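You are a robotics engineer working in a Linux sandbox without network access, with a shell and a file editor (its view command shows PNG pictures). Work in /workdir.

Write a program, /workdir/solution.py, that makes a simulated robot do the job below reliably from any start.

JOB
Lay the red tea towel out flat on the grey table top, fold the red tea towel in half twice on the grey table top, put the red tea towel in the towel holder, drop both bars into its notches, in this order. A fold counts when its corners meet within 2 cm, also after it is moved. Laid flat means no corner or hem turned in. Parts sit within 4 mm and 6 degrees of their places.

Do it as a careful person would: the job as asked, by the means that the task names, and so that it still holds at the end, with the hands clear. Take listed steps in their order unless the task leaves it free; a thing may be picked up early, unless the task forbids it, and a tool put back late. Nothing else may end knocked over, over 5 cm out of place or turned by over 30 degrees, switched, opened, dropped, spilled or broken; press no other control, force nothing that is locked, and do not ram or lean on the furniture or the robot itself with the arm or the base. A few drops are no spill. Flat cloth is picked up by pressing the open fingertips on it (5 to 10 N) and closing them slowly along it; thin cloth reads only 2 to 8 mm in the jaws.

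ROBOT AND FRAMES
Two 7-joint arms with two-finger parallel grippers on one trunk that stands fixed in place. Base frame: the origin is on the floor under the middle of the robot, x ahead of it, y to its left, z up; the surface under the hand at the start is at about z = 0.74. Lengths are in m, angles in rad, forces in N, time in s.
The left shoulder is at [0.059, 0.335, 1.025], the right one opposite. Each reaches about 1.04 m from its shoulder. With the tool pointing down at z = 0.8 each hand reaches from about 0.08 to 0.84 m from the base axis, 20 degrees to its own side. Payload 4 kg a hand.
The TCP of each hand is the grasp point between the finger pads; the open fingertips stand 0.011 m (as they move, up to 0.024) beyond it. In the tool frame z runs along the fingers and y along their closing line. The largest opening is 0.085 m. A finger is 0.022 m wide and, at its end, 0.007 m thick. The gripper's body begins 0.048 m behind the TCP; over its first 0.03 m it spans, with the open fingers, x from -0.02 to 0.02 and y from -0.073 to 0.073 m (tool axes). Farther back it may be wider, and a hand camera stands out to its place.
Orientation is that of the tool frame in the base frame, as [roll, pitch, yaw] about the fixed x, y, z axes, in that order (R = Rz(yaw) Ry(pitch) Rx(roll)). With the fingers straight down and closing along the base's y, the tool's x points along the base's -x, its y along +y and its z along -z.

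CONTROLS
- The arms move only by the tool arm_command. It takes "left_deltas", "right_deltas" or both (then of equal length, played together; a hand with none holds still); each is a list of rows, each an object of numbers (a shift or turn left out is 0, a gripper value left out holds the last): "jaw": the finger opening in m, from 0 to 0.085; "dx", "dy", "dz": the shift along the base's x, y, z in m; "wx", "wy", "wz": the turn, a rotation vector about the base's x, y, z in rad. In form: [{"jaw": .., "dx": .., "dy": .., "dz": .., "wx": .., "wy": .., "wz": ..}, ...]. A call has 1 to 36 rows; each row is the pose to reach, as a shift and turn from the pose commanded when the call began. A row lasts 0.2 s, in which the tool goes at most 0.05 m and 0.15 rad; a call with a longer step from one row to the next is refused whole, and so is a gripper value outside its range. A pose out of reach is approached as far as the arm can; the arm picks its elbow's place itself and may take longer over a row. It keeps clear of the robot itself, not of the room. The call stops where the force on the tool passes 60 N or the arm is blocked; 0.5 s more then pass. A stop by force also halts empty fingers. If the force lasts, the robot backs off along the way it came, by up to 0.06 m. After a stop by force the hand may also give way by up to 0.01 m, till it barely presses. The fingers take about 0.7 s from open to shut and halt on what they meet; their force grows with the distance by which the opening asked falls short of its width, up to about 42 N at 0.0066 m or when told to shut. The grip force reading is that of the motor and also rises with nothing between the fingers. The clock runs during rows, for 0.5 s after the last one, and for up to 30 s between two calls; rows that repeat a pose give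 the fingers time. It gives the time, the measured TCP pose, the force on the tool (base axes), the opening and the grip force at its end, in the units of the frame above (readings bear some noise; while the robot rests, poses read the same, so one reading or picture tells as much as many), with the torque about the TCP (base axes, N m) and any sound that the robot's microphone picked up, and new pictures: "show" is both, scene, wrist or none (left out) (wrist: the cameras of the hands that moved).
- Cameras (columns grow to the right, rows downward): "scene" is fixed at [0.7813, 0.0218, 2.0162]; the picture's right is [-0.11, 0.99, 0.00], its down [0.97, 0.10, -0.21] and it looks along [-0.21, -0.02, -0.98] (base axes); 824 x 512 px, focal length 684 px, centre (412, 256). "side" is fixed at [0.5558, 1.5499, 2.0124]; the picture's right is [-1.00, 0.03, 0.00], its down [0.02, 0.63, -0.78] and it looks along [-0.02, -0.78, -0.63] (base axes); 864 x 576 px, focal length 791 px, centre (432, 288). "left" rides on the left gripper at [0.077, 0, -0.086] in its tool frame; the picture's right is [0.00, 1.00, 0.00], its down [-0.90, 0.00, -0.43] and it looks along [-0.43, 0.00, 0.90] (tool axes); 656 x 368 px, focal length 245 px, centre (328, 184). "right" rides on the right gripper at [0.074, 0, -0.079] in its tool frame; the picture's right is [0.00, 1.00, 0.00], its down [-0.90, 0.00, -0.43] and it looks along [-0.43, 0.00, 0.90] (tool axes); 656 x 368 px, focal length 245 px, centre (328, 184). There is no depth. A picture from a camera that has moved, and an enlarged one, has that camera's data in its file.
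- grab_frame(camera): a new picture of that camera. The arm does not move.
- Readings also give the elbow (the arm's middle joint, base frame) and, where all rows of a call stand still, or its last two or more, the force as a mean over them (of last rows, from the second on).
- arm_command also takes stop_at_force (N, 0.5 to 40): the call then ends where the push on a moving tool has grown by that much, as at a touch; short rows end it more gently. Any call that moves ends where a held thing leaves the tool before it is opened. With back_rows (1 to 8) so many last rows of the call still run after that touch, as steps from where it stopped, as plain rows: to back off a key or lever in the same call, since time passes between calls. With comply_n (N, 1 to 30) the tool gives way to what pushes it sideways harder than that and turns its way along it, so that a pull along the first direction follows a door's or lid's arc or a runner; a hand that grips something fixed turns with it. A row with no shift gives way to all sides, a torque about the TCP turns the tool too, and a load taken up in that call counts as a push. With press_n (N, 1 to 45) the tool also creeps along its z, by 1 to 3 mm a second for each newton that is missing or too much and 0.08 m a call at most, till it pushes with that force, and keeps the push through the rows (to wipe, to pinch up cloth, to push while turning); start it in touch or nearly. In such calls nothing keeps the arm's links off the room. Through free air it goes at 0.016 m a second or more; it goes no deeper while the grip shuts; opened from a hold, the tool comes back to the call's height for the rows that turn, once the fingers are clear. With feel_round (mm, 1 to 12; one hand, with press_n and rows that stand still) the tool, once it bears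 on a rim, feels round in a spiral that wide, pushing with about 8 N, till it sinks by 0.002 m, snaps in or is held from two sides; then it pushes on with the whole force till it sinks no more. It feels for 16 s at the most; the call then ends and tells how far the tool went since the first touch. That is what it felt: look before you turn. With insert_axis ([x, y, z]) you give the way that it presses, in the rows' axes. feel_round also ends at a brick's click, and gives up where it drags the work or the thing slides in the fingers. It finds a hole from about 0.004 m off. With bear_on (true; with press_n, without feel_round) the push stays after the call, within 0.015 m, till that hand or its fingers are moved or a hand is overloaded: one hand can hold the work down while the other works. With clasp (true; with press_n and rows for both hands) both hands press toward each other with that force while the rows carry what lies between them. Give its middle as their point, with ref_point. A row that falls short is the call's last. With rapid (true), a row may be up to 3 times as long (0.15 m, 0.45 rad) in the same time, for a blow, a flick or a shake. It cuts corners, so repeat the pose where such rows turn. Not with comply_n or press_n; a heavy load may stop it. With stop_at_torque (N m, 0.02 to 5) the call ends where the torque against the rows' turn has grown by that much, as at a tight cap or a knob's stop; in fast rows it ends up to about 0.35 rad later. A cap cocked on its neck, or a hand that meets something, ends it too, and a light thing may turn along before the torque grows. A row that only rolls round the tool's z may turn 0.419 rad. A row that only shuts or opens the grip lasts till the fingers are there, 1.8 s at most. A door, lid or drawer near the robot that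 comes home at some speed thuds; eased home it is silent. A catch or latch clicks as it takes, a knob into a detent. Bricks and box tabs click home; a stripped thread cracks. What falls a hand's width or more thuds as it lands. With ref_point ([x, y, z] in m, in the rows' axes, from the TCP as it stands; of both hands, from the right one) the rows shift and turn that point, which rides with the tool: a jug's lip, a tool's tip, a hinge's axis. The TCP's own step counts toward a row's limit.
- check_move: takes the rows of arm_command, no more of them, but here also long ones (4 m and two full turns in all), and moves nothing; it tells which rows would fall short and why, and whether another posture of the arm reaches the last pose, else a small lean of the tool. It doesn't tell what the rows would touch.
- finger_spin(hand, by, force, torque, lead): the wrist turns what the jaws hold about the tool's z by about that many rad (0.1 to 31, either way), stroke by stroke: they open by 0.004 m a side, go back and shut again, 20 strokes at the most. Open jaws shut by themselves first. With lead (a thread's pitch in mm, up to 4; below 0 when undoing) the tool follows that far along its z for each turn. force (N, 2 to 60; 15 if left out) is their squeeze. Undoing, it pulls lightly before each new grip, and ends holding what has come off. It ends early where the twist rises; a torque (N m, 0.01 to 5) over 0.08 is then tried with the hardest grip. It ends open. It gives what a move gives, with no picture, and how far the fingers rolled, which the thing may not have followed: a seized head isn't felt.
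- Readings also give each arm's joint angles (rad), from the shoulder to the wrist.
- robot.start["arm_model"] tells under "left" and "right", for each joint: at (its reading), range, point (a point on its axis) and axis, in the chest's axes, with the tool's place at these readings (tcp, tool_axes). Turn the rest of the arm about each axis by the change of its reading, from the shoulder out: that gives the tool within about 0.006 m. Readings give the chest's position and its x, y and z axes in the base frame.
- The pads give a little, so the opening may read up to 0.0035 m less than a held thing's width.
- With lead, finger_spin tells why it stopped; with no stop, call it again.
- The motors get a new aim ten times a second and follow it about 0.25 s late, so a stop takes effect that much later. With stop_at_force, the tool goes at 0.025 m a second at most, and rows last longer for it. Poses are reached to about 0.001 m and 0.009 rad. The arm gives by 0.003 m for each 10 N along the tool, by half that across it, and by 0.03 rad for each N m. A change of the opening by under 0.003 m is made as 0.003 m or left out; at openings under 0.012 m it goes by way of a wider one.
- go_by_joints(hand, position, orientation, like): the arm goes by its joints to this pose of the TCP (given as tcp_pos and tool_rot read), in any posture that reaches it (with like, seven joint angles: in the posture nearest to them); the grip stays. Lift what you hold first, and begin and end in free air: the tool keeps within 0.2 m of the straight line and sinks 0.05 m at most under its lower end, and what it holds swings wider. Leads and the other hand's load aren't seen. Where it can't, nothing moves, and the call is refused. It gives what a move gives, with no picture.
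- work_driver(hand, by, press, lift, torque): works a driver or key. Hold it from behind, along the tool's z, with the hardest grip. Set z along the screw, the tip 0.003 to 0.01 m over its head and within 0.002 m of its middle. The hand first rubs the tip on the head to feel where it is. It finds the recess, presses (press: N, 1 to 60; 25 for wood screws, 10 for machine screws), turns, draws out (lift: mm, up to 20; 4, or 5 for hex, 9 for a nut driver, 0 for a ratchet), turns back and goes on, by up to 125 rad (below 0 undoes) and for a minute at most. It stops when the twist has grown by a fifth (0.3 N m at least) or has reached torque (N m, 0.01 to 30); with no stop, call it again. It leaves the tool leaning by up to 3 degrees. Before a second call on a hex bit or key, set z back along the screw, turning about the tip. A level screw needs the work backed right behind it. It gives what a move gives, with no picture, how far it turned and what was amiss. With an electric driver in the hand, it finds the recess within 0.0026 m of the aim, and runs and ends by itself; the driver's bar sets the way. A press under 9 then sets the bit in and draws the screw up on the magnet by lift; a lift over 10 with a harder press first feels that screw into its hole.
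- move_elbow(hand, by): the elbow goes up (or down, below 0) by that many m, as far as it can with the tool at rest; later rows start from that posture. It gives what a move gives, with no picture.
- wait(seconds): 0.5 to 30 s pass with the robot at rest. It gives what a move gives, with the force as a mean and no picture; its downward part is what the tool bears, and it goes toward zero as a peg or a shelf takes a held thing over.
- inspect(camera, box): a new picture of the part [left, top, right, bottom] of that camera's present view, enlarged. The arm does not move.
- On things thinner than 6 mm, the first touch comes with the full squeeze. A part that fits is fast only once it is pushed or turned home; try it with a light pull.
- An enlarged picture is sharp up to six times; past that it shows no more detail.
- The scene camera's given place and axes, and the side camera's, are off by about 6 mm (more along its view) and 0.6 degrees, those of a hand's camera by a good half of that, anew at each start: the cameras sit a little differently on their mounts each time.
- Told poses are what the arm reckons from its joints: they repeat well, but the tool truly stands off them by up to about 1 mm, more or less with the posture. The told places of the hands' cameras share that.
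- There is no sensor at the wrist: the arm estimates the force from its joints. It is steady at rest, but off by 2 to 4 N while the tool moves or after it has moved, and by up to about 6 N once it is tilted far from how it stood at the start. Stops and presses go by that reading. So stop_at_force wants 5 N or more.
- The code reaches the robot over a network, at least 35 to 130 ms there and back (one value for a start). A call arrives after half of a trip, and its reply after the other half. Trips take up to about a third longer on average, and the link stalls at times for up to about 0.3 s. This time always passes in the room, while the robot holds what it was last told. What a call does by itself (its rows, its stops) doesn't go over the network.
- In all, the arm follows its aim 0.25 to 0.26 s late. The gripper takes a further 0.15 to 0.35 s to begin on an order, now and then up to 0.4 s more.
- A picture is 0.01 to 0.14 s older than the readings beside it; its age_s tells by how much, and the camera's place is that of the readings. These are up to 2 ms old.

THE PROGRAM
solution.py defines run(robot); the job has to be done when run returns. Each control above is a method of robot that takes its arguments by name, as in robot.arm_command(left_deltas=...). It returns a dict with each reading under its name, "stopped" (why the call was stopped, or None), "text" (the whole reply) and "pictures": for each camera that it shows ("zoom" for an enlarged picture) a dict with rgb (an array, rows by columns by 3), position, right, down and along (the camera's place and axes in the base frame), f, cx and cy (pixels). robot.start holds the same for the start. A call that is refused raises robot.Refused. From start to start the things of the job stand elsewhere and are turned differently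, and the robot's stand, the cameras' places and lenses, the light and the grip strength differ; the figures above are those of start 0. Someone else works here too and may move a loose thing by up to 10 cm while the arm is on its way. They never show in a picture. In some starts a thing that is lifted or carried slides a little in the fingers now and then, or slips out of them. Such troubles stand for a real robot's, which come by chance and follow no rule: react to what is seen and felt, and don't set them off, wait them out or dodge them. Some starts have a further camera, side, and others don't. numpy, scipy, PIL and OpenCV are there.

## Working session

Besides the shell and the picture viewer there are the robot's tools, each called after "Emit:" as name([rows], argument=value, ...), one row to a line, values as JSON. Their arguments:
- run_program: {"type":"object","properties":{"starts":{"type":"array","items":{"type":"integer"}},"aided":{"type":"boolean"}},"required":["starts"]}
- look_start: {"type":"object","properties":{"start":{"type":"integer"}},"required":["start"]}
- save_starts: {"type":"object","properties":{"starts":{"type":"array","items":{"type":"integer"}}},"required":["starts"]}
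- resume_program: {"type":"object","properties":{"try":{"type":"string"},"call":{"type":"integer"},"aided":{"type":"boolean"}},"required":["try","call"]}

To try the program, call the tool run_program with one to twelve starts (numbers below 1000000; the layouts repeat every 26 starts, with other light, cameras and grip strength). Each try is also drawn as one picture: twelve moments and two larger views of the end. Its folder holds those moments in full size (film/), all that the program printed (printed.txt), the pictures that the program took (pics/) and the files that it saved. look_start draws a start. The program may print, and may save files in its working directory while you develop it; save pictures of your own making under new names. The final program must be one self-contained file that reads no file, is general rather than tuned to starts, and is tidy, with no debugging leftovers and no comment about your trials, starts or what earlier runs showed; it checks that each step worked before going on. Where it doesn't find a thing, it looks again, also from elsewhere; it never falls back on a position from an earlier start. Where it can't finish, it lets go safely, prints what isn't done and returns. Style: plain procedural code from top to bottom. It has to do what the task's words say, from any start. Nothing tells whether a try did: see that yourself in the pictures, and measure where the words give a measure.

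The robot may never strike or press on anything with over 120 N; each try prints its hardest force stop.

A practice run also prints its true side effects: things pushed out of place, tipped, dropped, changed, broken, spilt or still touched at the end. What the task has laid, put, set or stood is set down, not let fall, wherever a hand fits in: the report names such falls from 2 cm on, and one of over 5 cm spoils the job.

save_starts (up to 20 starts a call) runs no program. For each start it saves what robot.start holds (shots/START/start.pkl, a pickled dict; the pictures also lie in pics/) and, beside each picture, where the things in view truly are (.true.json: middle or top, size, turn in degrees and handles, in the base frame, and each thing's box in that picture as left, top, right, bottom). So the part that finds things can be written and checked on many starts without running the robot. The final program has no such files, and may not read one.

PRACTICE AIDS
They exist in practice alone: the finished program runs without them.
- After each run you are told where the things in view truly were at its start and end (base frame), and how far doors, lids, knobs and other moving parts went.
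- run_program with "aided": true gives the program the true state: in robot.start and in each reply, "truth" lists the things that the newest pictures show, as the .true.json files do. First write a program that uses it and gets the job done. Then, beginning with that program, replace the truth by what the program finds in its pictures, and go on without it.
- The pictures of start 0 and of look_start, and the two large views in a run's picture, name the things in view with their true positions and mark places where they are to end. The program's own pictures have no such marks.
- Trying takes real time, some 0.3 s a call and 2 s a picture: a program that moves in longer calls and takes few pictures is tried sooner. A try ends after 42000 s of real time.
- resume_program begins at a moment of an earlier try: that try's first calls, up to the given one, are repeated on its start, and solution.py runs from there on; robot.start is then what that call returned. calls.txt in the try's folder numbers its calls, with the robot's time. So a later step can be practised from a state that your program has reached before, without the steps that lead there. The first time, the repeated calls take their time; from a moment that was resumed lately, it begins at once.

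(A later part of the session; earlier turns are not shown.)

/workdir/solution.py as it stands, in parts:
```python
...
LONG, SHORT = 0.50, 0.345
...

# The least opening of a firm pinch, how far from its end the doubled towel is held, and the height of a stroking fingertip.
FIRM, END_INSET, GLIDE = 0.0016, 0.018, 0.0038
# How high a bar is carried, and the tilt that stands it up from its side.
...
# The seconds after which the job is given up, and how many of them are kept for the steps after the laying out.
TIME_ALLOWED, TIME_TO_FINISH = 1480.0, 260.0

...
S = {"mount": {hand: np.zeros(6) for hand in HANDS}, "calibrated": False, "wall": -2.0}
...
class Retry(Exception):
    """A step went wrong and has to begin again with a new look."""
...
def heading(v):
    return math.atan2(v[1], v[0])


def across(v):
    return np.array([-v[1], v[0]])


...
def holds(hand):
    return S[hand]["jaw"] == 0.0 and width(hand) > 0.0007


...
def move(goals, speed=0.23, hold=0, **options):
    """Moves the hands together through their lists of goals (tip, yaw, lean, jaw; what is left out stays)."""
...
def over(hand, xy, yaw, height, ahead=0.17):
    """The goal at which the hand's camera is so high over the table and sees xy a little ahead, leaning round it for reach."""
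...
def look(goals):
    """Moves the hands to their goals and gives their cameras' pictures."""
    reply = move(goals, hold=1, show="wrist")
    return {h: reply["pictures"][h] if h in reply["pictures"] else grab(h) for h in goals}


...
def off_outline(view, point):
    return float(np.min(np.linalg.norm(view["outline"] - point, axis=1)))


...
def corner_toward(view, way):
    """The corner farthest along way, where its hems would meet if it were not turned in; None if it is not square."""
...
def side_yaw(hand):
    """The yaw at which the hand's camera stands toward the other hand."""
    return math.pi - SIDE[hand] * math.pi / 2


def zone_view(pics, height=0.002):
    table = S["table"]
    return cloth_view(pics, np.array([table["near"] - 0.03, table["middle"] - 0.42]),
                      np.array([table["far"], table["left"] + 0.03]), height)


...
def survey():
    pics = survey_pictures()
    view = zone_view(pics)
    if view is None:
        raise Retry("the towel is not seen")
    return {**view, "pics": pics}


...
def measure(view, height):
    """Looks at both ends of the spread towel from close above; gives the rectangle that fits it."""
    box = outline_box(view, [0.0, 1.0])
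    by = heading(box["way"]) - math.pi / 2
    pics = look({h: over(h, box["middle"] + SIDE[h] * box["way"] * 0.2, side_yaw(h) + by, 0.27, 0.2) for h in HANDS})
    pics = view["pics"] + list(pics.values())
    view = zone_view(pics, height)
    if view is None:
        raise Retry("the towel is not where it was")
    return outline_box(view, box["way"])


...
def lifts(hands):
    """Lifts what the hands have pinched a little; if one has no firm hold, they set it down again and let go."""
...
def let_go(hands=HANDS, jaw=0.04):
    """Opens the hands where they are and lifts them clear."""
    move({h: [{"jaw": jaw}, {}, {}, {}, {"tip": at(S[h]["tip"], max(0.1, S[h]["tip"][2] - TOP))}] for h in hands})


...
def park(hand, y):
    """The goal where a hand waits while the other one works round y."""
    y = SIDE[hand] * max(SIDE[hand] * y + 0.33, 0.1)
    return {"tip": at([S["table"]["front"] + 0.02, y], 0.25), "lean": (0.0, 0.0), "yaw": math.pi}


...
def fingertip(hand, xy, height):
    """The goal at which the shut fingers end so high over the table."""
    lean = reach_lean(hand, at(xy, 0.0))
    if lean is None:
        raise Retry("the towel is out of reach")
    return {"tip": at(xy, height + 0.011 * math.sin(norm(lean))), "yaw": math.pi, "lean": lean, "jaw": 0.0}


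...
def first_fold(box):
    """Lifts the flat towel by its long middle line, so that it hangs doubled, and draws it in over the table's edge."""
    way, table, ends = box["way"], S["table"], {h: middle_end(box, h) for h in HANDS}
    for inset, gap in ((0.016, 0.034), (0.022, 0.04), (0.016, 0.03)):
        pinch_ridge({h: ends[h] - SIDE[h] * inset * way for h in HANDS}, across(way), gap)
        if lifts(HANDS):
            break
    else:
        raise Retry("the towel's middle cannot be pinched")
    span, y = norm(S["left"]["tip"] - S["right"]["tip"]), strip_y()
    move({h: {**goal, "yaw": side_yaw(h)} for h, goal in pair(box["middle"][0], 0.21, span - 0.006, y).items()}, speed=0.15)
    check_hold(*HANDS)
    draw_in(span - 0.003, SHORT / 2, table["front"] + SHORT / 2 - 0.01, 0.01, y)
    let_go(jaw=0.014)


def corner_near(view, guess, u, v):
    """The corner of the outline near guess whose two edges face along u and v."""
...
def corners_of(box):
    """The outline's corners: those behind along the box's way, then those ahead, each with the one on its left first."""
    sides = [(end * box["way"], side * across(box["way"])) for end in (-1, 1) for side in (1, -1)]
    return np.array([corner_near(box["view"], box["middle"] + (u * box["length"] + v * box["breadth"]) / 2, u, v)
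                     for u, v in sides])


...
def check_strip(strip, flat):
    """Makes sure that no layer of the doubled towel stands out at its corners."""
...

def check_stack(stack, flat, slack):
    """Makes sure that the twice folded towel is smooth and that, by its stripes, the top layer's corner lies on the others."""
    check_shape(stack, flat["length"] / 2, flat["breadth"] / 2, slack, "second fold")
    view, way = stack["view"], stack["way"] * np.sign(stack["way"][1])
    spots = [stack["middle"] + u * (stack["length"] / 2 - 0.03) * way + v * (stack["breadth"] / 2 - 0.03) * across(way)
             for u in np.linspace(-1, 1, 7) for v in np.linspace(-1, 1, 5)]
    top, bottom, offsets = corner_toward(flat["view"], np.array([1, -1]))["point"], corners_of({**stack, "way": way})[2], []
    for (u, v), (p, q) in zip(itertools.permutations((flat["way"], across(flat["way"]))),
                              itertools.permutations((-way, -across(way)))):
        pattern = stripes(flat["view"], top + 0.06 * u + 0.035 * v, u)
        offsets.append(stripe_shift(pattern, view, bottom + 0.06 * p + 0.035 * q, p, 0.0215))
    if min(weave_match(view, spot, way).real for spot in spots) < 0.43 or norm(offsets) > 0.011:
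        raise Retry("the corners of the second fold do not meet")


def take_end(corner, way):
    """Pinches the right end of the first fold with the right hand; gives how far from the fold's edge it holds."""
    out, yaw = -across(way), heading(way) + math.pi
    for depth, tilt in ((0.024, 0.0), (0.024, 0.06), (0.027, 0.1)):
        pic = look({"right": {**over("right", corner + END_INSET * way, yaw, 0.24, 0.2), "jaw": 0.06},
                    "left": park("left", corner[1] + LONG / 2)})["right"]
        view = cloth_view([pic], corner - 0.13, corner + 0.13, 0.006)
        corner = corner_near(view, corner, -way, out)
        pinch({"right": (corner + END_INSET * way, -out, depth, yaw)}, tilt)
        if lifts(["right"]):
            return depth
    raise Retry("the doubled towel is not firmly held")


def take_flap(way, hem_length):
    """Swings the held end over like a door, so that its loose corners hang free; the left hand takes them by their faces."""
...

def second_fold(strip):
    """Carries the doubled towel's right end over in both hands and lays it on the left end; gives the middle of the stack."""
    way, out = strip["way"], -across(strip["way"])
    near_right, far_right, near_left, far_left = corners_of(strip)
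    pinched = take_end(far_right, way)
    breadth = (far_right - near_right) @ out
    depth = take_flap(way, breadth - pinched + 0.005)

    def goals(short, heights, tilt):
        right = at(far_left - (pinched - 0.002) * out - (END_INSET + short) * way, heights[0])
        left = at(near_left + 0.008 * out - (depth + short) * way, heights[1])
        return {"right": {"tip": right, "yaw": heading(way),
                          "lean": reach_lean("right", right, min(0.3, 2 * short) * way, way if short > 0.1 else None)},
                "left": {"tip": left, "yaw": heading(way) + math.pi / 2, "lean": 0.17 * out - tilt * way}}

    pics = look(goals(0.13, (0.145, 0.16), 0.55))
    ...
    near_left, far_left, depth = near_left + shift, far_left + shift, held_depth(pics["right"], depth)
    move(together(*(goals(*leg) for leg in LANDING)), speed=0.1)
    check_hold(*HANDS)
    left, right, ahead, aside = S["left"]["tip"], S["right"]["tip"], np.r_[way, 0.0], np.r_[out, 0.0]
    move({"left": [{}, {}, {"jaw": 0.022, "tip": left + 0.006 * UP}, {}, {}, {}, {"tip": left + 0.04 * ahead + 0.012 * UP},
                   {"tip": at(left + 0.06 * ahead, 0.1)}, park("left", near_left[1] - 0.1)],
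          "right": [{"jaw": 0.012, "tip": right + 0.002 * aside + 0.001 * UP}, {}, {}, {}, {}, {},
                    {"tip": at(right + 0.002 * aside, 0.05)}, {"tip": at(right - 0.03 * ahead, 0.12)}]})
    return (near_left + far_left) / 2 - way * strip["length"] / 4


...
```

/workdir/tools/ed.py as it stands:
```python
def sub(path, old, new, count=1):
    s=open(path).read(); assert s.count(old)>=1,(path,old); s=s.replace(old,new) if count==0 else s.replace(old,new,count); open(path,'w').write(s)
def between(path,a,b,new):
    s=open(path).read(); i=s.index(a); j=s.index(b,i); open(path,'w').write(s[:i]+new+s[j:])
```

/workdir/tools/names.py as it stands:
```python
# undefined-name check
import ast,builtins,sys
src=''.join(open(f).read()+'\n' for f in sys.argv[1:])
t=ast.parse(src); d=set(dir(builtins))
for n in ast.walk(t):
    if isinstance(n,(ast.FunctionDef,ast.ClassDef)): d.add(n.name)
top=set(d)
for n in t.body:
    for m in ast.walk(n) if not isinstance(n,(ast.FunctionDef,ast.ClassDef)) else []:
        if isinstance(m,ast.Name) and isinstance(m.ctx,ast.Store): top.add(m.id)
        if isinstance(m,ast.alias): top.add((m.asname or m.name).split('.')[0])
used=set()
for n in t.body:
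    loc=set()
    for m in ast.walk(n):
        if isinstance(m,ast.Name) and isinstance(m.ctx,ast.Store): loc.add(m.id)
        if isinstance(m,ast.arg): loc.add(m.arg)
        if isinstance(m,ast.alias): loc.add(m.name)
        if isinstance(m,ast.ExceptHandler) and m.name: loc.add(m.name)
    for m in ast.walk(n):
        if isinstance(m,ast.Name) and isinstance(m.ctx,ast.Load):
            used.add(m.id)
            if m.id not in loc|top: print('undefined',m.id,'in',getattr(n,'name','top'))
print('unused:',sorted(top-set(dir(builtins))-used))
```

```bash
cd /workdir; for d in keep083/*; do echo "== $d"; grep -B1 "^STACK" $d/log.txt | grep -v "^--" | sed 's/.*\] \[\[/[[/' | cut -c1-150 | paste - - ; done; cat tools/replay.py; sed -n 1,80p tools/fake.py
```

```text
== keep083/083_start0
[[0.367, 0.425, 0.755], [0.373, 0.422, 0.745], [0.37, 0.424, 0.742], [0.372, 0.422, 0.741]]	STACK top short [0.002, -0.003] weave 0.6255
[[0.437, -0.146, 0.762], [0.442, -0.148, 0.752], [0.441, -0.146, 0.75], [0.443, -0.146, 0.749]]	STACK top short [0.001, -0.001] weave 0.6103
== keep083/083_start10
[[0.413, 0.356, 0.743], [0.418, 0.352, 0.741], [0.41, 0.357, 0.756], [0.411, 0.36, 0.751]]	STACK top short [0.004, -0.003] weave 0.608
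[[0.59, -0.2, 0.75], [0.596, -0.2, 0.749], [0.585, -0.201, 0.761], [0.586, -0.2, 0.757]]	STACK top short [0.004, -0.003] weave 0.6389
== keep083/083_start12
[[0.372, 0.42, 0.742], [0.375, 0.419, 0.741], [0.373, 0.428, 0.759], [0.373, 0.427, 0.751]]	STACK top short [0.004, 0.001] weave 0.5157
== keep083/083_start14
== keep083/083_start16
[[0.381, 0.427, 0.741], [0.368, 0.413, 0.756], [0.375, 0.41, 0.741], [0.37, 0.405, 0.742]]	STACK top short [0.009, -0.001] weave 0.5468
== keep083/083_start19
== keep083/083_start28
[[0.37, 0.074, 0.744], [0.376, 0.071, 0.741], [0.363, 0.074, 0.753], [0.366, 0.076, 0.752]]	STACK top short [0.005, 0.007] weave 0.5658
[[0.545, -0.549, 0.751], [0.552, -0.549, 0.749], [0.537, -0.551, 0.756], [0.539, -0.549, 0.755]]	STACK top short [0.005, 0.007] weave 0.6048
== keep083/083_start30
[[0.373, 0.072, 0.741], [0.37, 0.066, 0.741], [0.384, 0.113, 0.744], [0.369, 0.088, 0.753]]	STACK top short [0.019, -0.004] weave -0.1987
== keep083/083_start37
[[0.371, 0.124, 0.741], [0.374, 0.121, 0.741], [0.362, 0.13, 0.753], [0.365, 0.129, 0.748]]	STACK top short [0.002, 0.001] weave 0.5884
[[0.394, 0.143, 0.741], [0.371, 0.114, 0.756], [0.37, 0.121, 0.747], [0.371, 0.108, 0.757]]	STACK top short [0.01, -0.005] weave 0.4992
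== keep083/083_start39
[[0.371, 0.429, 0.744], [0.374, 0.425, 0.741], [0.368, 0.427, 0.76], [0.369, 0.429, 0.749]]	STACK top short [0.001, 0.001] weave 0.5906
[[0.491, -0.196, 0.75], [0.494, -0.197, 0.749], [0.488, -0.199, 0.763], [0.489, -0.196, 0.754]]	STACK top short [0.001, 0.001] weave 0.6288
== keep083/083_start7
[[0.365, 0.251, 0.759], [0.369, 0.255, 0.743], [0.369, 0.253, 0.742], [0.372, 0.251, 0.741]]	STACK top short [0.003, 0.002] weave 0.5843
== keep083/083_start9
[[0.418, 0.123, 0.741], [0.42, 0.11, 0.745], [0.43, 0.166, 0.741], [0.411, 0.14, 0.755]]	STACK top short [0.009, 0.007] weave 0.4666
# plays recorded readings and pictures to solution.py and compares its rows with the recorded ones
import sys,re,json,glob,pickle,cv2,numpy as np,time
d=sys.argv[1]; n=int(d.split('start')[-1]); G={}
exec(compile(open('/workdir/solution.py').read(),'solution.py','exec'),G)
TR=pickle.load(open(d+'/joints.pkl','rb')); calls=[l.split() for l in open(d+'/calls.txt')]
log=open(d+'/log.txt').read(); W={float(m[0]):(float(m[1]),float(m[2])) for m in re.findall(r'\] t=([\d.]+) .*?w=([\d.]+) .*?w=([\d.]+) ',log)}
class End(BaseException): pass
def pics(k):
    out={}
    for f in glob.glob(f'{d}/pics/{k:03d}_*.json'):
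        p={a:np.array(b) if isinstance(b,list) else b for a,b in json.load(open(f)).items()}; p['rgb']=cv2.imread(f[:-4]+'png')[...,::-1].copy(); out[f.split('_')[-1][:-5]]=p
    return out
FILES=sorted(glob.glob(d+'/pics/*.json'),key=lambda f:f.split('/')[-1]); NUM=sorted({int(f.split('/')[-1].split('_')[0]) for f in FILES})[1:]
class R:
    class Refused(Exception): pass
    def __init__(s):
        s.start=pickle.load(open(f'/workdir/shots/{n%26}/start.pkl','rb')); s.start['pictures']=pics(0); s.now=dict(s.start); s.k=0; s.a=0; s.worst=0; s.jaw={}; s.bars=False
    def next(s,kind,show=False):
        while s.k<len(calls) and calls[s.k][3]=='inspect' and kind!='inspect': s.k+=1; NUM.pop(0)
        if s.k>=len(calls): raise End('end of record')
        if calls[s.k][3]!=kind: raise End(f'call {s.k+1}: {kind} instead of {calls[s.k]}')
        s.k+=1; s.now={**s.now,'pictures':pics(NUM.pop(0)) if NUM and (show or kind in ('inspect','grab_frame')) else {},'time_s':float(calls[s.k-1][1]),'stopped':None}; return s.now
    def grab_frame(s,camera): return s.next('grab_frame')
    def inspect(s,camera,box): return s.next('inspect')
    def go_by_joints(s,hand,position,orientation,like):
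        r=s.next('go_by_joints'); r.update({hand+'_joint angles':like,hand+'_tcp_pos':position,hand+'_tool_rot':orientation}); return r
    def arm_command(s,**k):
        r=s.next('arm_command','show' in k)
        if s.a>=len(TR): raise End('end of record')
        rows,opt,read=TR[s.a]; s.a+=1; r.update(read)
        if set(rows)!={x for x in k if x.endswith('deltas')}: raise End(f'call {s.k}: other hands at {r["time_s"]}')
        for h,key in enumerate(('left_deltas','right_deltas')):
            if key in rows:
                e=max(abs(rows[key][-1][x]-k[key][-1][x])*(0.2 if x[0]=='w' else 1) for x in rows[key][-1]); s.worst=max(s.worst,e)
                if e>0.02: raise End(f'call {s.k}: rows differ by {e:.3f} at {r["time_s"]}')
                j=k[key][-1].get('jaw'); name=key[:-7]+'_width'
                if j is not None: r[name]=j if j>0 else 0.013 if s.bars else 0.0024
                if j==0 and r['time_s'] in W: r[name]=W[r['time_s']][h]
        return r
r=R(); db=G['drop_bars']
def drop_bars(): r.bars=True; db()
G['drop_bars']=drop_bars
if len(sys.argv)>2:
    f=G[sys.argv[2]]
    def forced(*a): f(*a); G[sys.argv[2]]=f; raise G['Retry']('forced')
    G[sys.argv[2]]=forced
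G['SETBACKS']=(G['Retry'],)
t=time.process_time()
try: G['run'](r)
except End as e: print(e)
print(d,'calls',r.k,'of',len(calls),'t',r.now['time_s'],'worst %.4f'%r.worst,'cpu %.0f'%(time.process_time()-t))
# kinematic dry run (least-change IK) of the fold / carry / look / bar motions for all table places
import pickle,sys
for f in ('core','find','cloth','fold','bars','main','dev','exp'): exec(open(f'/workdir/{f}.py').read())
L=[]
def log(*a): L.append(a)
def st(*a): pass
def gaps(): return ''
def trace(*a): pass
def keep(*a): pass
def jw(*a): pass
def edge_middle(box,way,reach): return box['middle']+way*reach
def dump(*a): pass
def watch(*a): pass
def close_look(aims,find):
    look({h: {**over(h, t["point"] + 0.02 * t["inward"], yaw, 0.225, 0.24), "jaw": 0.07} for h, (t, yaw) in aims.items()}); return {h:t for h,(t,y) in aims.items()}
class Fake:
    class Refused(Exception): pass
    def __init__(s,start):
        s.start=start; s.q={h:np.array(start[h+'_joint angles'],float) for h in HANDS}; s.t=0; s.stat={}; s.jaw=dict.fromkeys(HANDS,0.085); s.grip=0.004
    def rep(s):
        d={'stopped':None,'text':'','time_s':s.t,'chest position':[0,0,1.025],'pictures':{h:{'position':np.zeros(3),'right':UP,'down':UP,'along':UP,'rgb':0} for h in HANDS}}
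        for h in HANDS:
            p,ax,_=arm_at(h,s.q[h]); d.update({h+'_tcp_pos':p[-1],h+'_tool_rot':Rotation.from_matrix(ax).as_euler('xyz'),h+'_width':max(s.grip,s.jaw[h]),h+'_joint angles':s.q[h].tolist()})
        return d
    def grab_frame(s,camera): return s.rep()
    def tally(s):
        x=s.stat; x['gap']=min(x.get('gap',9),clearance(s.q)); x['wall']=min(x.get('wall',9),wall_gap('right',[s.q['right']]))
        for h in HANDS:
            lo,hi=np.transpose(S['arms'][h]['range']); room=np.minimum(s.q[h]-lo,hi-s.q[h])
            if room.min()<x.get('room',(9,))[0]: x['room']=(room.min(),h[0]+str(room.argmin()+1))
    def go_by_joints(s,hand,position,orientation,like):
        dev=norm(arm_at(hand,(s.q[hand]+like)/2)[0][-1]-position); s.stat['dev']=max(s.stat.get('dev',0),dev*(1 if holds(hand) else 0.3)); s.q[hand]=np.array(like); s.stat['n']=s.stat.get('n',0)+1; s.t+=2; s.tally(); return s.rep()
    def arm_command(s,**k):
        hs=[h for h in HANDS if h+'_deltas' in k]; base={h:arm_at(h,s.q[h]) for h in hs}; prev={h:np.zeros(6) for h in hs}; n=len(k[hs[0]+'_deltas']); assert 1<=n<=36
        for i in range(n):
            for h in hs:
                row=k[h+'_deltas'][i]; v=np.array([row[x] for x in ('dx','dy','dz','wx','wy','wz')]); s.jaw[h]=row.get('jaw',s.jaw[h]); assert 0<=s.jaw[h]<=0.085
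                assert norm(v[:3]-prev[h][:3])<=0.05 and norm(turn_vector(turn(v[3:])@turn(prev[h][3:]).T))<=0.15,(v,prev); prev[h]=v
                for _ in range(3):
                    p,ax,J=arm_at(h,s.q[h]); e=np.r_[base[h][0][-1]+v[:3]-p[-1],turn_vector(turn(v[3:])@base[h][1]@ax.T)]
                    s.q[h]=s.q[h]+J.T@np.linalg.solve(J@J.T+1e-5*np.eye(6),e)
            s.tally()
        s.t+=0.2*n+0.5
        return s.rep()
def stage(name,fn,keep=False):
    r=None
    if not keep: S['robot'].stat={}
    try: r=fn(); err=''
    except Retry as e: err='!!'+str(e)
    x=S['robot'].stat; room=x.get('room',(9,''))
    print(f" {name}:"+(f"g{x['gap']*1000:.0f}" if x.get('gap',9)<0.06 else '')+(f"w{x['wall']*1000:.0f}" if x.get('wall',9)<0.05 else '')+(f"[{room[1]} {room[0]:.2f}]" if room[0]<0.1 else '')+(f"e{x['n']}" if 'n' in x else '')+(f"d{x['dev']*1000:.0f}" if x.get('dev',0)>0.004 else '')+''.join('FLIP' for h in HANDS if abs(S['robot'].q[h][2])>1.4)+err,end='',flush=True); S['robot'].stat={}; return r
LAY={0:(.578,.026),1:(.678,-.424),4:(.578,-.374),5:(.678,.026),6:(.778,.026),7:(.578,-.174),9:(.728,-.324),10:(.728,-.024),13:(.628,-.024),15:(.678,-.074),17:(.578,-.274),11:(.778,-.224),8:(.628,-.224),14:(.778,-.124)}
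def setup(i):
    tb=LAY[i]; start=pickle.load(open(f'/workdir/shots/{i}/start.pkl','rb')); S['arms']=start['arm_model']; S['now']=start
    for h in HANDS: S.pop(h,None)
    S['robot']=Fake(start); note(S['robot'].rep())
    for h in HANDS: read_hand(h)
    set_table(tb); S['holder']=np.array([tb[0]-.06,tb[1]-.3,0,0,0]); return tb
if __name__=='__main__':
  only=sys.argv[1].split(',') if len(sys.argv)>1 else None
  for kv in sys.argv[2:]: P[kv.split('=')[0]]=float(kv.split('=')[1])
  want=lambda k: only is None or k in only
  for i in LAY:
    tb=setup(i); T=S['table']; print(tb,end='')
    stage('sv',survey_pictures); m=np.array([T['front']+SHORT/2,T['middle']])
    ends={h:dict(point=np.array([T['front']-.02,T['middle']+k*.245]),inward=unit([1,-k]),clean=False) for h,k in SIDE.items()}; fars={h:dict(point=np.array([T['front']+.335,T['middle']+k*.245]),inward=unit([-1,-k]),clean=False) for h,k in SIDE.items()}
    if want('flat'):
      _zv,_ft=zone_view,find_tips
      zone_view=lambda *a:None; show=lambda *a,**k:None
      for holder in HANDS:
        def seq():
            global find_tips,zone_view
            move({OTHER[holder]: park(OTHER[holder], T['middle'])})
            take_tip(holder,dict(point=np.array([tb[0]-.1,T['middle']+.05*SIDE[holder]]),inward=along(1.0+i),clean=True))
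            y=np.clip(0.0,T['middle']-.15,T['middle']+.15)
            globals()['free_end']=lambda *a:dict(point=np.array([T['near']+.07,y]),inward=along(0.2*SIDE[holder]),clean=True)
            take_lowest(holder); zone_view=lambda *a:None
            lay_diagonal(); k=HANDS[i%2]; hand_over(OTHER[k])
            find_tips=lambda v:[dict(point=S[k]['tip'][:2]+[-.26,-SIDE[k]*.39],inward=unit([1,SIDE[k]*.2]),clean=True,angle=1.5,weave=1)]; zone_view=lambda *a:1
            take_peak(OTHER[k]); zone_view=lambda *a:None
```

```bash
cd /workdir; grep -h "^flap K-guess" keep083/*/log.txt keep078/*/log.txt | cut -c1-100; grep -h "^SIDES first" keep083/*/log.txt keep078/*/log.txt | cut -c1-120; grep -h "^shift \[" keep083/*/log.txt | cut -c1-80; sed -n 990,996p solution.py; sed -n 514,519p solution.py; sed -n 80,140p tools/fake.py; grep -n "corners_of\|check_shape\|measure(\|END_INSET" solution.py
```

```text
flap K-guess [0.017, -0.014, -0.004] [-0.001, 0.002, -0.004] lean [0.003, 0.398]
flap K-guess [0.002, -0.002, -0.001] [-0.002, -0.0, -0.002] lean [0.006, 0.402]
flap K-guess [0.039, -0.009, -0.003] [0.025, 0.008, 0.001] lean [0.007, 0.402]
flap K-guess [0.013, 0.001, 0.005] [0.042, 0.008, 0.012] lean [0.002, 0.402]
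flap K-guess [-0.005, -0.009, -0.007] [-0.007, 0.002, -0.008] lean [0.001, 0.403]
flap K-guess [0.036, 0.029, 0.027] [0.011, 0.011, 0.007] lean [-0.002, 0.4]
flap K-guess [-0.002, -0.012, -0.005] [-0.006, -0.002, -0.002] lean [-0.001, 0.402]
flap K-guess [0.038, 0.003, 0.021] [0.016, -0.017, -0.007] lean [0.002, 0.405]
flap K-guess [0.005, -0.007, -0.005] [-0.008, 0.001, -0.002] lean [-0.002, 0.395]
flap K-guess [-0.009, -0.003, 0.001] [0.012, -0.005, -0.002] lean [-0.001, 0.403]
flap K-guess [-0.052, -0.002, 0.024] [-0.05, -0.02, 0.001] lean [0.003, 0.401]
flap K-guess [0.071, -0.054, 0.0] [0.019, 0.009, -0.009] lean [-0.01, 0.4]
flap K-guess [0.013, -0.014, -0.007] [-0.004, 0.006, -0.002] lean [0.001, 0.398]
flap K-guess [0.005, -0.011, -0.001] [0.004, 0.007, -0.002] lean [-0.003, 0.4]
flap K-guess [0.006, -0.012, -0.002] [-0.007, 0.001, 0.002] lean [0.002, 0.4]
flap K-guess [0.023, -0.024, 0.002] [0.036, 0.019, 0.001] lean [0.007, 0.397]
SIDES first fold [0.491, 0.179] len l/r [0.01, 0.001] br behind/ahead [-0.0, -0.001] [0.021, 0.002, 0.498, 0.485, 0.5, 0
SIDES first fold [0.494, 0.178] len l/r [0.006, -0.0] br behind/ahead [0.003, 0.002] [0.006, 0.003, 0.497, 0.492, 0.497,
SIDES first fold [0.494, 0.179] len l/r [0.008, 0.0] br behind/ahead [-0.002, 0.002] [0.014, 0.003, 0.495, 0.489, 0.496,
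SIDES first fold [0.49, 0.178] len l/r [0.013, 0.001] br behind/ahead [-0.001, 0.001] [0.002, 0.006, 0.492, 0.497, 0.498
SIDES first fold [0.49, 0.177] len l/r [0.007, 0.001] br behind/ahead [-0.001, 0.003] [0.027, 0.023, 0.481, 0.483, 0.497
SIDES first fold [0.493, 0.179] len l/r [0.008, -0.0] br behind/ahead [0.002, 0.001] [0.013, 0.015, 0.49, 0.497, 0.498, 
SIDES first fold [0.49, 0.177] len l/r [0.009, -0.0] br behind/ahead [0.0, 0.002] [0.012, 0.008, 0.494, 0.494, 0.499, 0.
SIDES first fold [0.489, 0.177] len l/r [0.01, 0.002] br behind/ahead [0.001, 0.002] [0.009, 0.004, 0.496, 0.492, 0.5, 0
SIDES first fold [0.495, 0.177] len l/r [0.003, -0.002] br behind/ahead [0.001, 0.003] [0.017, 0.02, 0.494, 0.485, 0.488
SIDES first fold [0.497, 0.178] len l/r [0.008, -0.001] br behind/ahead [-0.0, 0.001] [0.006, 0.004, 0.494, 0.492, 0.496
SIDES first fold [0.496, 0.179] len l/r [0.009, 0.002] br behind/ahead [-0.0, -0.001] [0.007, 0.022, 0.481, 0.493, 0.498
SIDES first fold [0.495, 0.178] len l/r [0.007, 0.0] br behind/ahead [0.001, 0.002] [0.01, 0.013, 0.494, 0.494, 0.5, 0.4
SIDES first fold [0.493, 0.177] len l/r [0.006, -0.001] br behind/ahead [0.002, 0.001] [0.012, 0.002, 0.496, 0.494, 0.49
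SIDES first fold [0.492, 0.174] len l/r [0.011, 0.002] br behind/ahead [0.002, -0.002] [0.014, 0.006, 0.496, 0.485, 0.49
SIDES first fold [0.493, 0.179] len l/r [0.007, 0.001] br behind/ahead [-0.002, 0.002] [0.014, 0.004, 0.493, 0.492, 0.49
SIDES first fold [0.491, 0.179] len l/r [0.01, -0.0] br behind/ahead [-0.002, -0.0] [0.019, 0.007, 0.494, 0.484, 0.495, 
SIDES first fold [0.496, 0.178] len l/r [0.005, -0.002] br behind/ahead [0.002, 0.003] [0.005, 0.007, 0.494, 0.497, 0.50
SIDES first fold [0.494, 0.179] len l/r [0.006, -0.0] br behind/ahead [0.002, 0.0] [0.005, 0.001, 0.498, 0.494, 0.498, 0
SIDES first fold [0.495, 0.176] len l/r [0.005, -0.003] br behind/ahead [0.004, 0.002] [0.014, 0.007, 0.496, 0.49, 0.498
shift [0.001, -0.012] [0.372, 0.42] depth 0.0325
shift [0.002, -0.015] [0.414, 0.354] depth 0.0325
shift [0.001, -0.011] [0.374, 0.419] depth 0.0438
shift [0.001, -0.012] [0.37, 0.407] depth 0.0408
shift [0.001, -0.013] [0.372, 0.071] depth 0.0315
shift [0.0, -0.022] [0.37, 0.067] depth 0.03
shift [0.0, -0.013] [0.371, 0.126] depth 0.0308
shift [-0.001, -0.017] [0.37, 0.118] depth 0.03
shift [-0.0, -0.011] [0.369, 0.426] depth 0.034
shift [-0.001, -0.014] [0.37, 0.25] depth 0.0295
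shift [0.002, -0.023] [0.418, 0.117] depth 0.03


def park(hand, y):
    """The goal where a hand waits while the other one works round y."""
    y = SIDE[hand] * max(SIDE[hand] * y + 0.33, 0.1)
    return {"tip": at([S["table"]["front"] + 0.02, y], 0.25), "lean": (0.0, 0.0), "yaw": math.pi}



def off_outline(view, point):
    return float(np.min(np.linalg.norm(view["outline"] - point, axis=1)))


            take_peak(OTHER[k]); zone_view=lambda *a:None
            span=stretch(.39,.38,LONG); draw_in(span,SHORT,T['front']+SHORT-.015,.014); let_go(); survey_pictures()
        stage('open'+holder[0],seq)
      zone_view,find_tips=_zv,_ft
      stage('cal',lambda:[look({h: over(h, m+[0,SIDE[h]*.16], side_yaw(h) + SIDE[h] * by, height, 0.2) for h in HANDS}) for by, height in ((0.0, 0.26), (math.pi / 2, 0.3), (math.pi, 0.26), (math.pi, 0.44), (math.pi / 2, 0.44))]+[survey_pictures(),look({h: over(h, m+[0,SIDE[h]*.2], side_yaw(h), 0.27, 0.2) for h in HANDS})])
      stage('hem',lambda:lay_from_hem(ends,0.0))
      for h in HANDS:
        survey_pictures(); stage('sm'+h[0],lambda:smooth(h,ends[h],m))
      for lo,sz in (([T['front']-.01,strip_y()],(175,250)),([T['front']+.1,T['middle']-.1],(200,200))):
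        survey_pictures(); stage('top',lambda:take_top(dict(mask=np.pad(np.ones(sz),2),cell=.001,low=np.array(lo)))); let_go()
      def drop(hs):
        move(pair(T['near']+.08,.39,.38,yaw=math.pi,lean=(0,0),jaw=0.0))
        for h in hs: S[h]['jaw']=0.04
        put_down()
      stage('pd',lambda:[drop(x) for x in ([],['left'],['right'])])
    if want('fold'):
      middle_end=lambda b,h:b['middle']+SIDE[h]*b['way']*.246
      stage('f1',lambda:[survey_pictures(),first_fold(dict(middle=m,way=np.array([0,1.]),length=LONG,breadth=SHORT))])
      m=np.array([T['front']+SHORT/4,strip_y()]); survey_pictures(); look({h: over(h, m+[0,SIDE[h]*.2], side_yaw(h), 0.27, 0.2) for h in HANDS})
      def see_stack(hand,middle,way,base=0.0):
        look({hand: {**over(hand, middle, math.pi + wrap(heading(way) - math.pi / 2, math.pi), 0.32, 0.2), "jaw": 0.085}}); return dict(middle=middle,way=way,length=.246,breadth=.178,view=0)
      edge_from=lambda *a:.123
      sp=dict(middle=m,way=along(math.pi/2+P.get('skew',0)),length=.494,breadth=.178,view=0)
      corner_near=lambda v,g,u,w:g; held_depth=lambda p,d:d; P['fake']=1
      cloth_view=lambda *a:1; show=lambda *a,**k:None
      _tf=take_flap if '_tf' not in globals() else _tf
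      def take_flap(*a):
        d=_tf(*a); stage('K',lambda:0,keep=True); return d
      g=stage('f2',lambda:second_fold(sp))
      if g is not None:
        b=stage('lk',lambda:[look({'right':over('right',S['holder'][:2],math.pi,.44,.22)}),see_stack('right',g,np.array([0,-1.]))])
        stage('in',lambda:[into_holder(b[1]),log('END',S['right']['tip'][:2]-S['holder'][:2],S['right']['yaw']),see_stack('right',S['holder'][:2],np.array([0,-1.]))])
        print([(np.round(l[1],3).tolist(),round(math.degrees(l[2])-180)) for l in L if l[0]=='END'][-1:],end='')
        def fb():
            look({"right": over("right", S['holder'][:2] + [0.0, 0.1], math.pi, 0.44, 0.22)}); move({"left": park("left", S["table"]["middle"])})
            pinch_ridge({'right':S['holder'][:2]},[0,1.],.05,.016); move({"right": {"tip": at(S['holder'][:2], 0.55)}}, speed=0.15); put_down()
        stage('fb',fb)
    if want('bars'):
      move({'left':park('left',T['middle'])}); S['robot'].grip=SHAFT; see_holder=lambda:(look({'right':over('right',S['holder'][:2],math.pi,.44,.22)}),(S['holder'],0))[1]
      for side,dx,dy,a,g in ((-1,-.17,0.05,1.5,SHAFT),(1,-.24,-0.01,1.65,.021),(1,-.1,0.0,0.6,.021),(-1,0.0,-.07,0.0,SHAFT),(1,0,0,0,SHAFT)):
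        def seq():
            S['robot'].grip=g; move({"left": park("left", spare_place()[1] + 0.1)})
            look({'right':{**over('right',S['holder'][:2],math.pi,.44,.22),'jaw':.085}}); look({"right": over("right", S['holder'][:2]-[.17,0], math.pi, 0.42)})
            bar=np.r_[S['holder'][:2]+[dx,dy],a,0,0] if dx or dy else np.r_[spare_place(),1.57,0,0]
            if not (dx or dy): look({"right": over("right", spare_place(), math.pi, 0.42)})
            yaw=3.4+wrap(bar[2]+math.pi/2-3.4,math.pi)
            look({"right":over("right", bar[:2], yaw, 0.24, 0.2)})
            look({"right":over("right", bar[:2], yaw, 0.24, 0.54)}); set_bar(bar,notch_line(S['holder'],side),obstacles(S['holder'],[]),[])
        stage('bar',seq)
    print([l for l in L if 'winding' in l[0]][:2] or ''); L.clear()
34:FIRM, END_INSET, GLIDE = 0.0016, 0.018, 0.0038
866:def measure(view, height):
1212:            elif lays > 1 and spread > 0.97 and is_flat(box := measure(view, 0.002), lays):
1304:def corners_of(box):
1311:def check_shape(box, length, breadth, slack, what):
1319:    check_shape(strip, flat["length"], flat["breadth"] / 2, 0.01, "first fold")
1320:    near_right, far_right, near_left, far_left = corners_of(strip)
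1328:    check_shape(stack, flat["length"] / 2, flat["breadth"] / 2, slack, "second fold")
1332:    top, bottom, offsets = corner_toward(flat["view"], np.array([1, -1]))["point"], corners_of({**stack, "way": way})[2], []
1345:        pic = look({"right": {**over("right", corner + END_INSET * way, yaw, 0.24, 0.2), "jaw": 0.06},
1349:        pinch({"right": (corner + END_INSET * way, -out, depth, yaw)}, tilt)
1395:    near_right, far_right, near_left, far_left = corners_of(strip)
1401:        right = at(far_left - (pinched - 0.002) * out - (END_INSET + short) * way, heights[0])
1835:            strip = measure(survey(), 0.004)
```

```bash
cd /workdir; cat > /tmp/edit.py <<'E'
exec(open('tools/ed.py').read())
p='solution.py'
sub(p,'''# The least opening of a firm pinch, how far from its end the doubled towel is held, and the height of a stroking fingertip.
FIRM, END_INSET, GLIDE = 0.0016, 0.018, 0.0038''','''# The least opening of a firm pinch, how far from its corner the doubled towel is held, and the height of a stroking fingertip.
FIRM, END_INSET, GLIDE = 0.0016, 0.017, 0.0038''')
sub(p,'''    """Lifts the flat towel by its long middle line, so that it hangs doubled, and draws it in over the table's edge."""''',
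'''    """Lifts the flat towel by its long middle line, so that it hangs doubled, and draws it in over the table's edge.

    The right hand keeps its hold, which has both layers evenly, for the second fold."""''')
sub(p,'''0.01, y)
    let_go(jaw=0.014)
''','''0.01, y)
    let_go(["left"], jaw=0.014)
''')
s=open(p).read()
a=s.index('def corners_of(box):'); b=s.index('def check_stack(')
s=s[:a]+'''def see_strip():
    """Gives the doubled towel's near and far corner on the left, having made sure that no layer stands out anywhere.

    The left hand's camera sees the loose hems; the fold itself lies just beyond the right hand's fingers."""
    way, out = np.array([0.0, 1.0]), np.array([1.0, 0.0])
    far_right = S["right"]["tip"][:2] + END_INSET * (out - way)
    middle = far_right + LONG / 2 * way - SHORT / 4 * out
    view = zone_view([look({"left": {**over("left", middle + ahead * way, yaw, height, 0.2), "jaw": 0.085}})["left"]
                      for ahead, yaw, height in ((0.2, side_yaw("left"), 0.27), (-0.02, math.pi, 0.38))], 0.004)
    near_right = corner_near(view, far_right - SHORT / 2 * out, -way, -out)
    near_left = corner_near(view, near_right + LONG * way, way, -out)
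    far_left = far_right + way * ((corner_near(view, far_right + LONG * way, way, out) - far_right) @ way)
    hem, ends = np.linspace(near_right, near_left, 26), np.array([far_right - near_right, far_left - near_left])
    gaps = [off_outline(view, point) for point in hem]
    if max(gaps) > 0.019 or max(gaps[1:-1]) > 0.013 or np.abs(ends @ way).max() > 0.016:
        raise Retry("the layers of the first fold do not lie on each other")
    if np.abs(ends @ out - SHORT / 2 - 0.003).max() > 0.0105 or not -0.015 < (near_left - near_right) @ way - LONG < 0.01:
        raise Retry("the corners of the first fold do not meet")
    return near_left, far_left


def check_shape(box, length, breadth, slack):
    """Makes sure that the outline is a rectangle of about that size, as it is only when the layers lie on each other."""
    if max(abs(box["length"] - length), abs(box["breadth"] - breadth), box["short"] - 0.003, box["spill"] - 0.002) > slack:
        raise Retry("the layers of the second fold do not lie on each other")


'''+s[b:]
open(p,'w').write(s)
sub(p,'''flat["breadth"] / 2, slack, "second fold")''','''flat["breadth"] / 2, slack)''')
sub(p,'''    top, bottom, offsets = corner_toward(flat["view"], np.array([1, -1]))["point"], corners_of({**stack, "way": way})[2], []
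''','''    guess = stack["middle"] + (way * stack["length"] + across(way) * stack["breadth"]) / 2
    top, bottom, offsets = corner_toward(flat["view"], np.array([1, -1]))["point"], corner_near(view, guess, way, across(way)), []
''')
sub(p,'''    """Pinches the right end of the first fold with the right hand; gives how far from the fold's edge it holds."""
    out, yaw = -across(way), heading(way) + math.pi
    for depth, tilt in ((0.024, 0.0), (0.024, 0.06), (0.027, 0.1)):
        pic = look({"right": {**over("right", corner + END_INSET * way, yaw, 0.24, 0.2), "jaw": 0.06},
                    "left": park("left", corner[1] + LONG / 2)})["right"]
''','''    """Lifts the right end of the first fold, pinching it anew if it slips; gives how far from the fold's edge it is held."""
    out, yaw = -across(way), heading(way) + math.pi
    if lifts(["right"]):
        return END_INSET - 0.001
    for depth, tilt in ((0.024, 0.0), (0.024, 0.06), (0.027, 0.1)):
        pic = look({"right": {**over("right", corner + END_INSET * way, yaw, 0.24, 0.2), "jaw": 0.06}})["right"]
''')
sub(p,'''        if lifts(["right"]):
            return depth
    raise Retry("the doubled''','''        if lifts(["right"]):
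            return depth - 0.01
    raise Retry("the doubled''')
sub(p,'''def second_fold(strip):''','''def second_fold(near_left, far_left):''')
sub(p,'''    way, out = strip["way"], -across(strip["way"])
    near_right, far_right, near_left, far_left = corners_of(strip)
    pinched = take_end(far_right, way)
    breadth = (far_right - near_right) @ out
    depth = take_flap(way, breadth - pinched + 0.005)
''','''    way, out = np.array([0.0, 1.0]), np.array([1.0, 0.0])
    move({"left": park("left", far_left[1] - LONG / 2)})
    pinched = take_end(S["right"]["tip"][:2] + END_INSET * (out - way), way)
    depth = take_flap(way, SHORT / 2 - pinched)
''')
sub(p,'''(pinched - 0.002) * out - (END_INSET + short) * way''','''(pinched + 0.005) * out - (END_INSET + 0.001 + short) * way''')
sub(p,'''near_left + 0.008 * out - (depth''','''near_left + 0.0115 * out - (depth''')
sub(p,'''- way * strip["length"] / 4''','''- way * LONG / 4''')
sub(p,'''            strip = measure(survey(), 0.004)
            check_strip(strip, flat)
            middle = second_fold(strip)
''','''            middle = second_fold(*see_strip())
''')
sub(p,'def measure(view, height):','def measure(view):')
sub(p,'''    view = zone_view(pics, height)
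    if view is None:
        raise Retry("the towel is not where it was")
    return outline_box''','''    view = zone_view(pics)
    if view is None:
        raise Retry("the towel is not where it was")
    return outline_box''')
sub(p,'measure(view, 0.002)','measure(view)')
sub(p,'TIME_ALLOWED, TIME_TO_FINISH = 1480.0, 260.0','TIME_ALLOWED, TIME_TO_FINISH = 1100.0, 260.0')
E
python3 /tmp/edit.py; python3 tools/names.py solution.py; diff tools/solution_084.py solution.py | head -150; awk 'length>130' solution.py; grep -n "time_left()" solution.py
```

```text
unused: []
33,34c33,34
< # The least opening of a firm pinch, how far from its end the doubled towel is held, and the height of a stroking fingertip.
< FIRM, END_INSET, GLIDE = 0.0016, 0.018, 0.0038
---
> # The least opening of a firm pinch, how far from its corner the doubled towel is held, and the height of a stroking fingertip.
> FIRM, END_INSET, GLIDE = 0.0016, 0.017, 0.0038
42c42
< TIME_ALLOWED, TIME_TO_FINISH = 1480.0, 260.0
---
> TIME_ALLOWED, TIME_TO_FINISH = 1100.0, 260.0
866c866
< def measure(view, height):
---
> def measure(view):
872c872
<     view = zone_view(pics, height)
---
>     view = zone_view(pics)
1212c1212
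<             elif lays > 1 and spread > 0.97 and is_flat(box := measure(view, 0.002), lays):
---
>             elif lays > 1 and spread > 0.97 and is_flat(box := measure(view), lays):
1278c1278,1280
<     """Lifts the flat towel by its long middle line, so that it hangs doubled, and draws it in over the table's edge."""
---
>     """Lifts the flat towel by its long middle line, so that it hangs doubled, and draws it in over the table's edge.
> 
>     The right hand keeps its hold, which has both layers evenly, for the second fold."""
1290c1292
<     let_go(jaw=0.014)
---
>     let_go(["left"], jaw=0.014)
1304,1308c1306,1324
< def corners_of(box):
<     """The outline's corners: those behind along the box's way, then those ahead, each with the one on its left first."""
<     sides = [(end * box["way"], side * across(box["way"])) for end in (-1, 1) for side in (1, -1)]
<     return np.array([corner_near(box["view"], box["middle"] + (u * box["length"] + v * box["breadth"]) / 2, u, v)
<                      for u, v in sides])
---
> def see_strip():
>     """Gives the doubled towel's near and far corner on the left, having made sure that no layer stands out anywhere.
> 
>     The left hand's camera sees the loose hems; the fold itself lies just beyond the right hand's fingers."""
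>     way, out = np.array([0.0, 1.0]), np.array([1.0, 0.0])
>     far_right = S["right"]["tip"][:2] + END_INSET * (out - way)
>     middle = far_right + LONG / 2 * way - SHORT / 4 * out
>     view = zone_view([look({"left": {**over("left", middle + ahead * way, yaw, height, 0.2), "jaw": 0.085}})["left"]
>                       for ahead, yaw, height in ((0.2, side_yaw("left"), 0.27), (-0.02, math.pi, 0.38))], 0.004)
>     near_right = corner_near(view, far_right - SHORT / 2 * out, -way, -out)
>     near_left = corner_near(view, near_right + LONG * way, way, -out)
>     far_left = far_right + way * ((corner_near(view, far_right + LONG * way, way, out) - far_right) @ way)
>     hem, ends = np.linspace(near_right, near_left, 26), np.array([far_right - near_right, far_left - near_left])
>     gaps = [off_outline(view, point) for point in hem]
>     if max(gaps) > 0.019 or max(gaps[1:-1]) > 0.013 or np.abs(ends @ way).max() > 0.016:
>         raise Retry("the layers of the first fold do not lie on each other")
>     if np.abs(ends @ out - SHORT / 2 - 0.003).max() > 0.0105 or not -0.015 < (near_left - near_right) @ way - LONG < 0.01:
>         raise Retry("the corners of the first fold do not meet")
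>     return near_left, far_left
1311c1327
< def check_shape(box, length, breadth, slack, what):
---
> def check_shape(box, length, breadth, slack):
1314,1323c1330
<         raise Retry("the layers of the %s do not lie on each other" % what)
< 
< 
< def check_strip(strip, flat):
<     """Makes sure that no layer of the doubled towel stands out at its corners."""
<     check_shape(strip, flat["length"], flat["breadth"] / 2, 0.01, "first fold")
<     near_right, far_right, near_left, far_left = corners_of(strip)
<     broadest = max((near - far) @ across(strip["way"]) for near, far in ((near_right, far_right), (near_left, far_left)))
<     if broadest > flat["breadth"] / 2 + 0.007 or (near_left - near_right) @ strip["way"] > LONG + 0.006:
<         raise Retry("the corners of the first fold do not meet")
---
>         raise Retry("the layers of the second fold do not lie on each other")
1328c1335
<     check_shape(stack, flat["length"] / 2, flat["breadth"] / 2, slack, "second fold")
---
>     check_shape(stack, flat["length"] / 2, flat["breadth"] / 2, slack)
1332c1339,1340
<     top, bottom, offsets = corner_toward(flat["view"], np.array([1, -1]))["point"], corners_of({**stack, "way": way})[2], []
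---
>     guess = stack["middle"] + (way * stack["length"] + across(way) * stack["breadth"]) / 2
>     top, bottom, offsets = corner_toward(flat["view"], np.array([1, -1]))["point"], corner_near(view, guess, way, across(way)), []
1342c1350
<     """Pinches the right end of the first fold with the right hand; gives how far from the fold's edge it holds."""
---
>     """Lifts the right end of the first fold, pinching it anew if it slips; gives how far from the fold's edge it is held."""
1343a1352,1353
>     if lifts(["right"]):
>         return END_INSET - 0.001
1345,1346c1355
<         pic = look({"right": {**over("right", corner + END_INSET * way, yaw, 0.24, 0.2), "jaw": 0.06},
<                     "left": park("left", corner[1] + LONG / 2)})["right"]
---
>         pic = look({"right": {**over("right", corner + END_INSET * way, yaw, 0.24, 0.2), "jaw": 0.06}})["right"]
1351c1360
<             return depth
---
>             return depth - 0.01
1392c1401
< def second_fold(strip):
---
> def second_fold(near_left, far_left):
1394,1398c1403,1406
<     way, out = strip["way"], -across(strip["way"])
<     near_right, far_right, near_left, far_left = corners_of(strip)
<     pinched = take_end(far_right, way)
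<     breadth = (far_right - near_right) @ out
<     depth = take_flap(way, breadth - pinched + 0.005)
---
>     way, out = np.array([0.0, 1.0]), np.array([1.0, 0.0])
>     move({"left": park("left", far_left[1] - LONG / 2)})
>     pinched = take_end(S["right"]["tip"][:2] + END_INSET * (out - way), way)
>     depth = take_flap(way, SHORT / 2 - pinched)
1401,1402c1409,1410
<         right = at(far_left - (pinched - 0.002) * out - (END_INSET + short) * way, heights[0])
<         left = at(near_left + 0.008 * out - (depth + short) * way, heights[1])
---
>         right = at(far_left - (pinched + 0.005) * out - (END_INSET + 0.001 + short) * way, heights[0])
>         left = at(near_left + 0.0115 * out - (depth + short) * way, heights[1])
1420c1428
<     return (near_left + far_left) / 2 - way * strip["length"] / 4
---
>     return (near_left + far_left) / 2 - way * LONG / 4
1835,1837c1843
<             strip = measure(survey(), 0.004)
<             check_strip(strip, flat)
<             middle = second_fold(strip)
---
>             middle = second_fold(*see_strip())
267:def time_left():
1206:    while time_left() > TIME_TO_FINISH:
1739:        if time_left() < 0:
1832:    while time_left() > TIME_TO_FINISH:
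```

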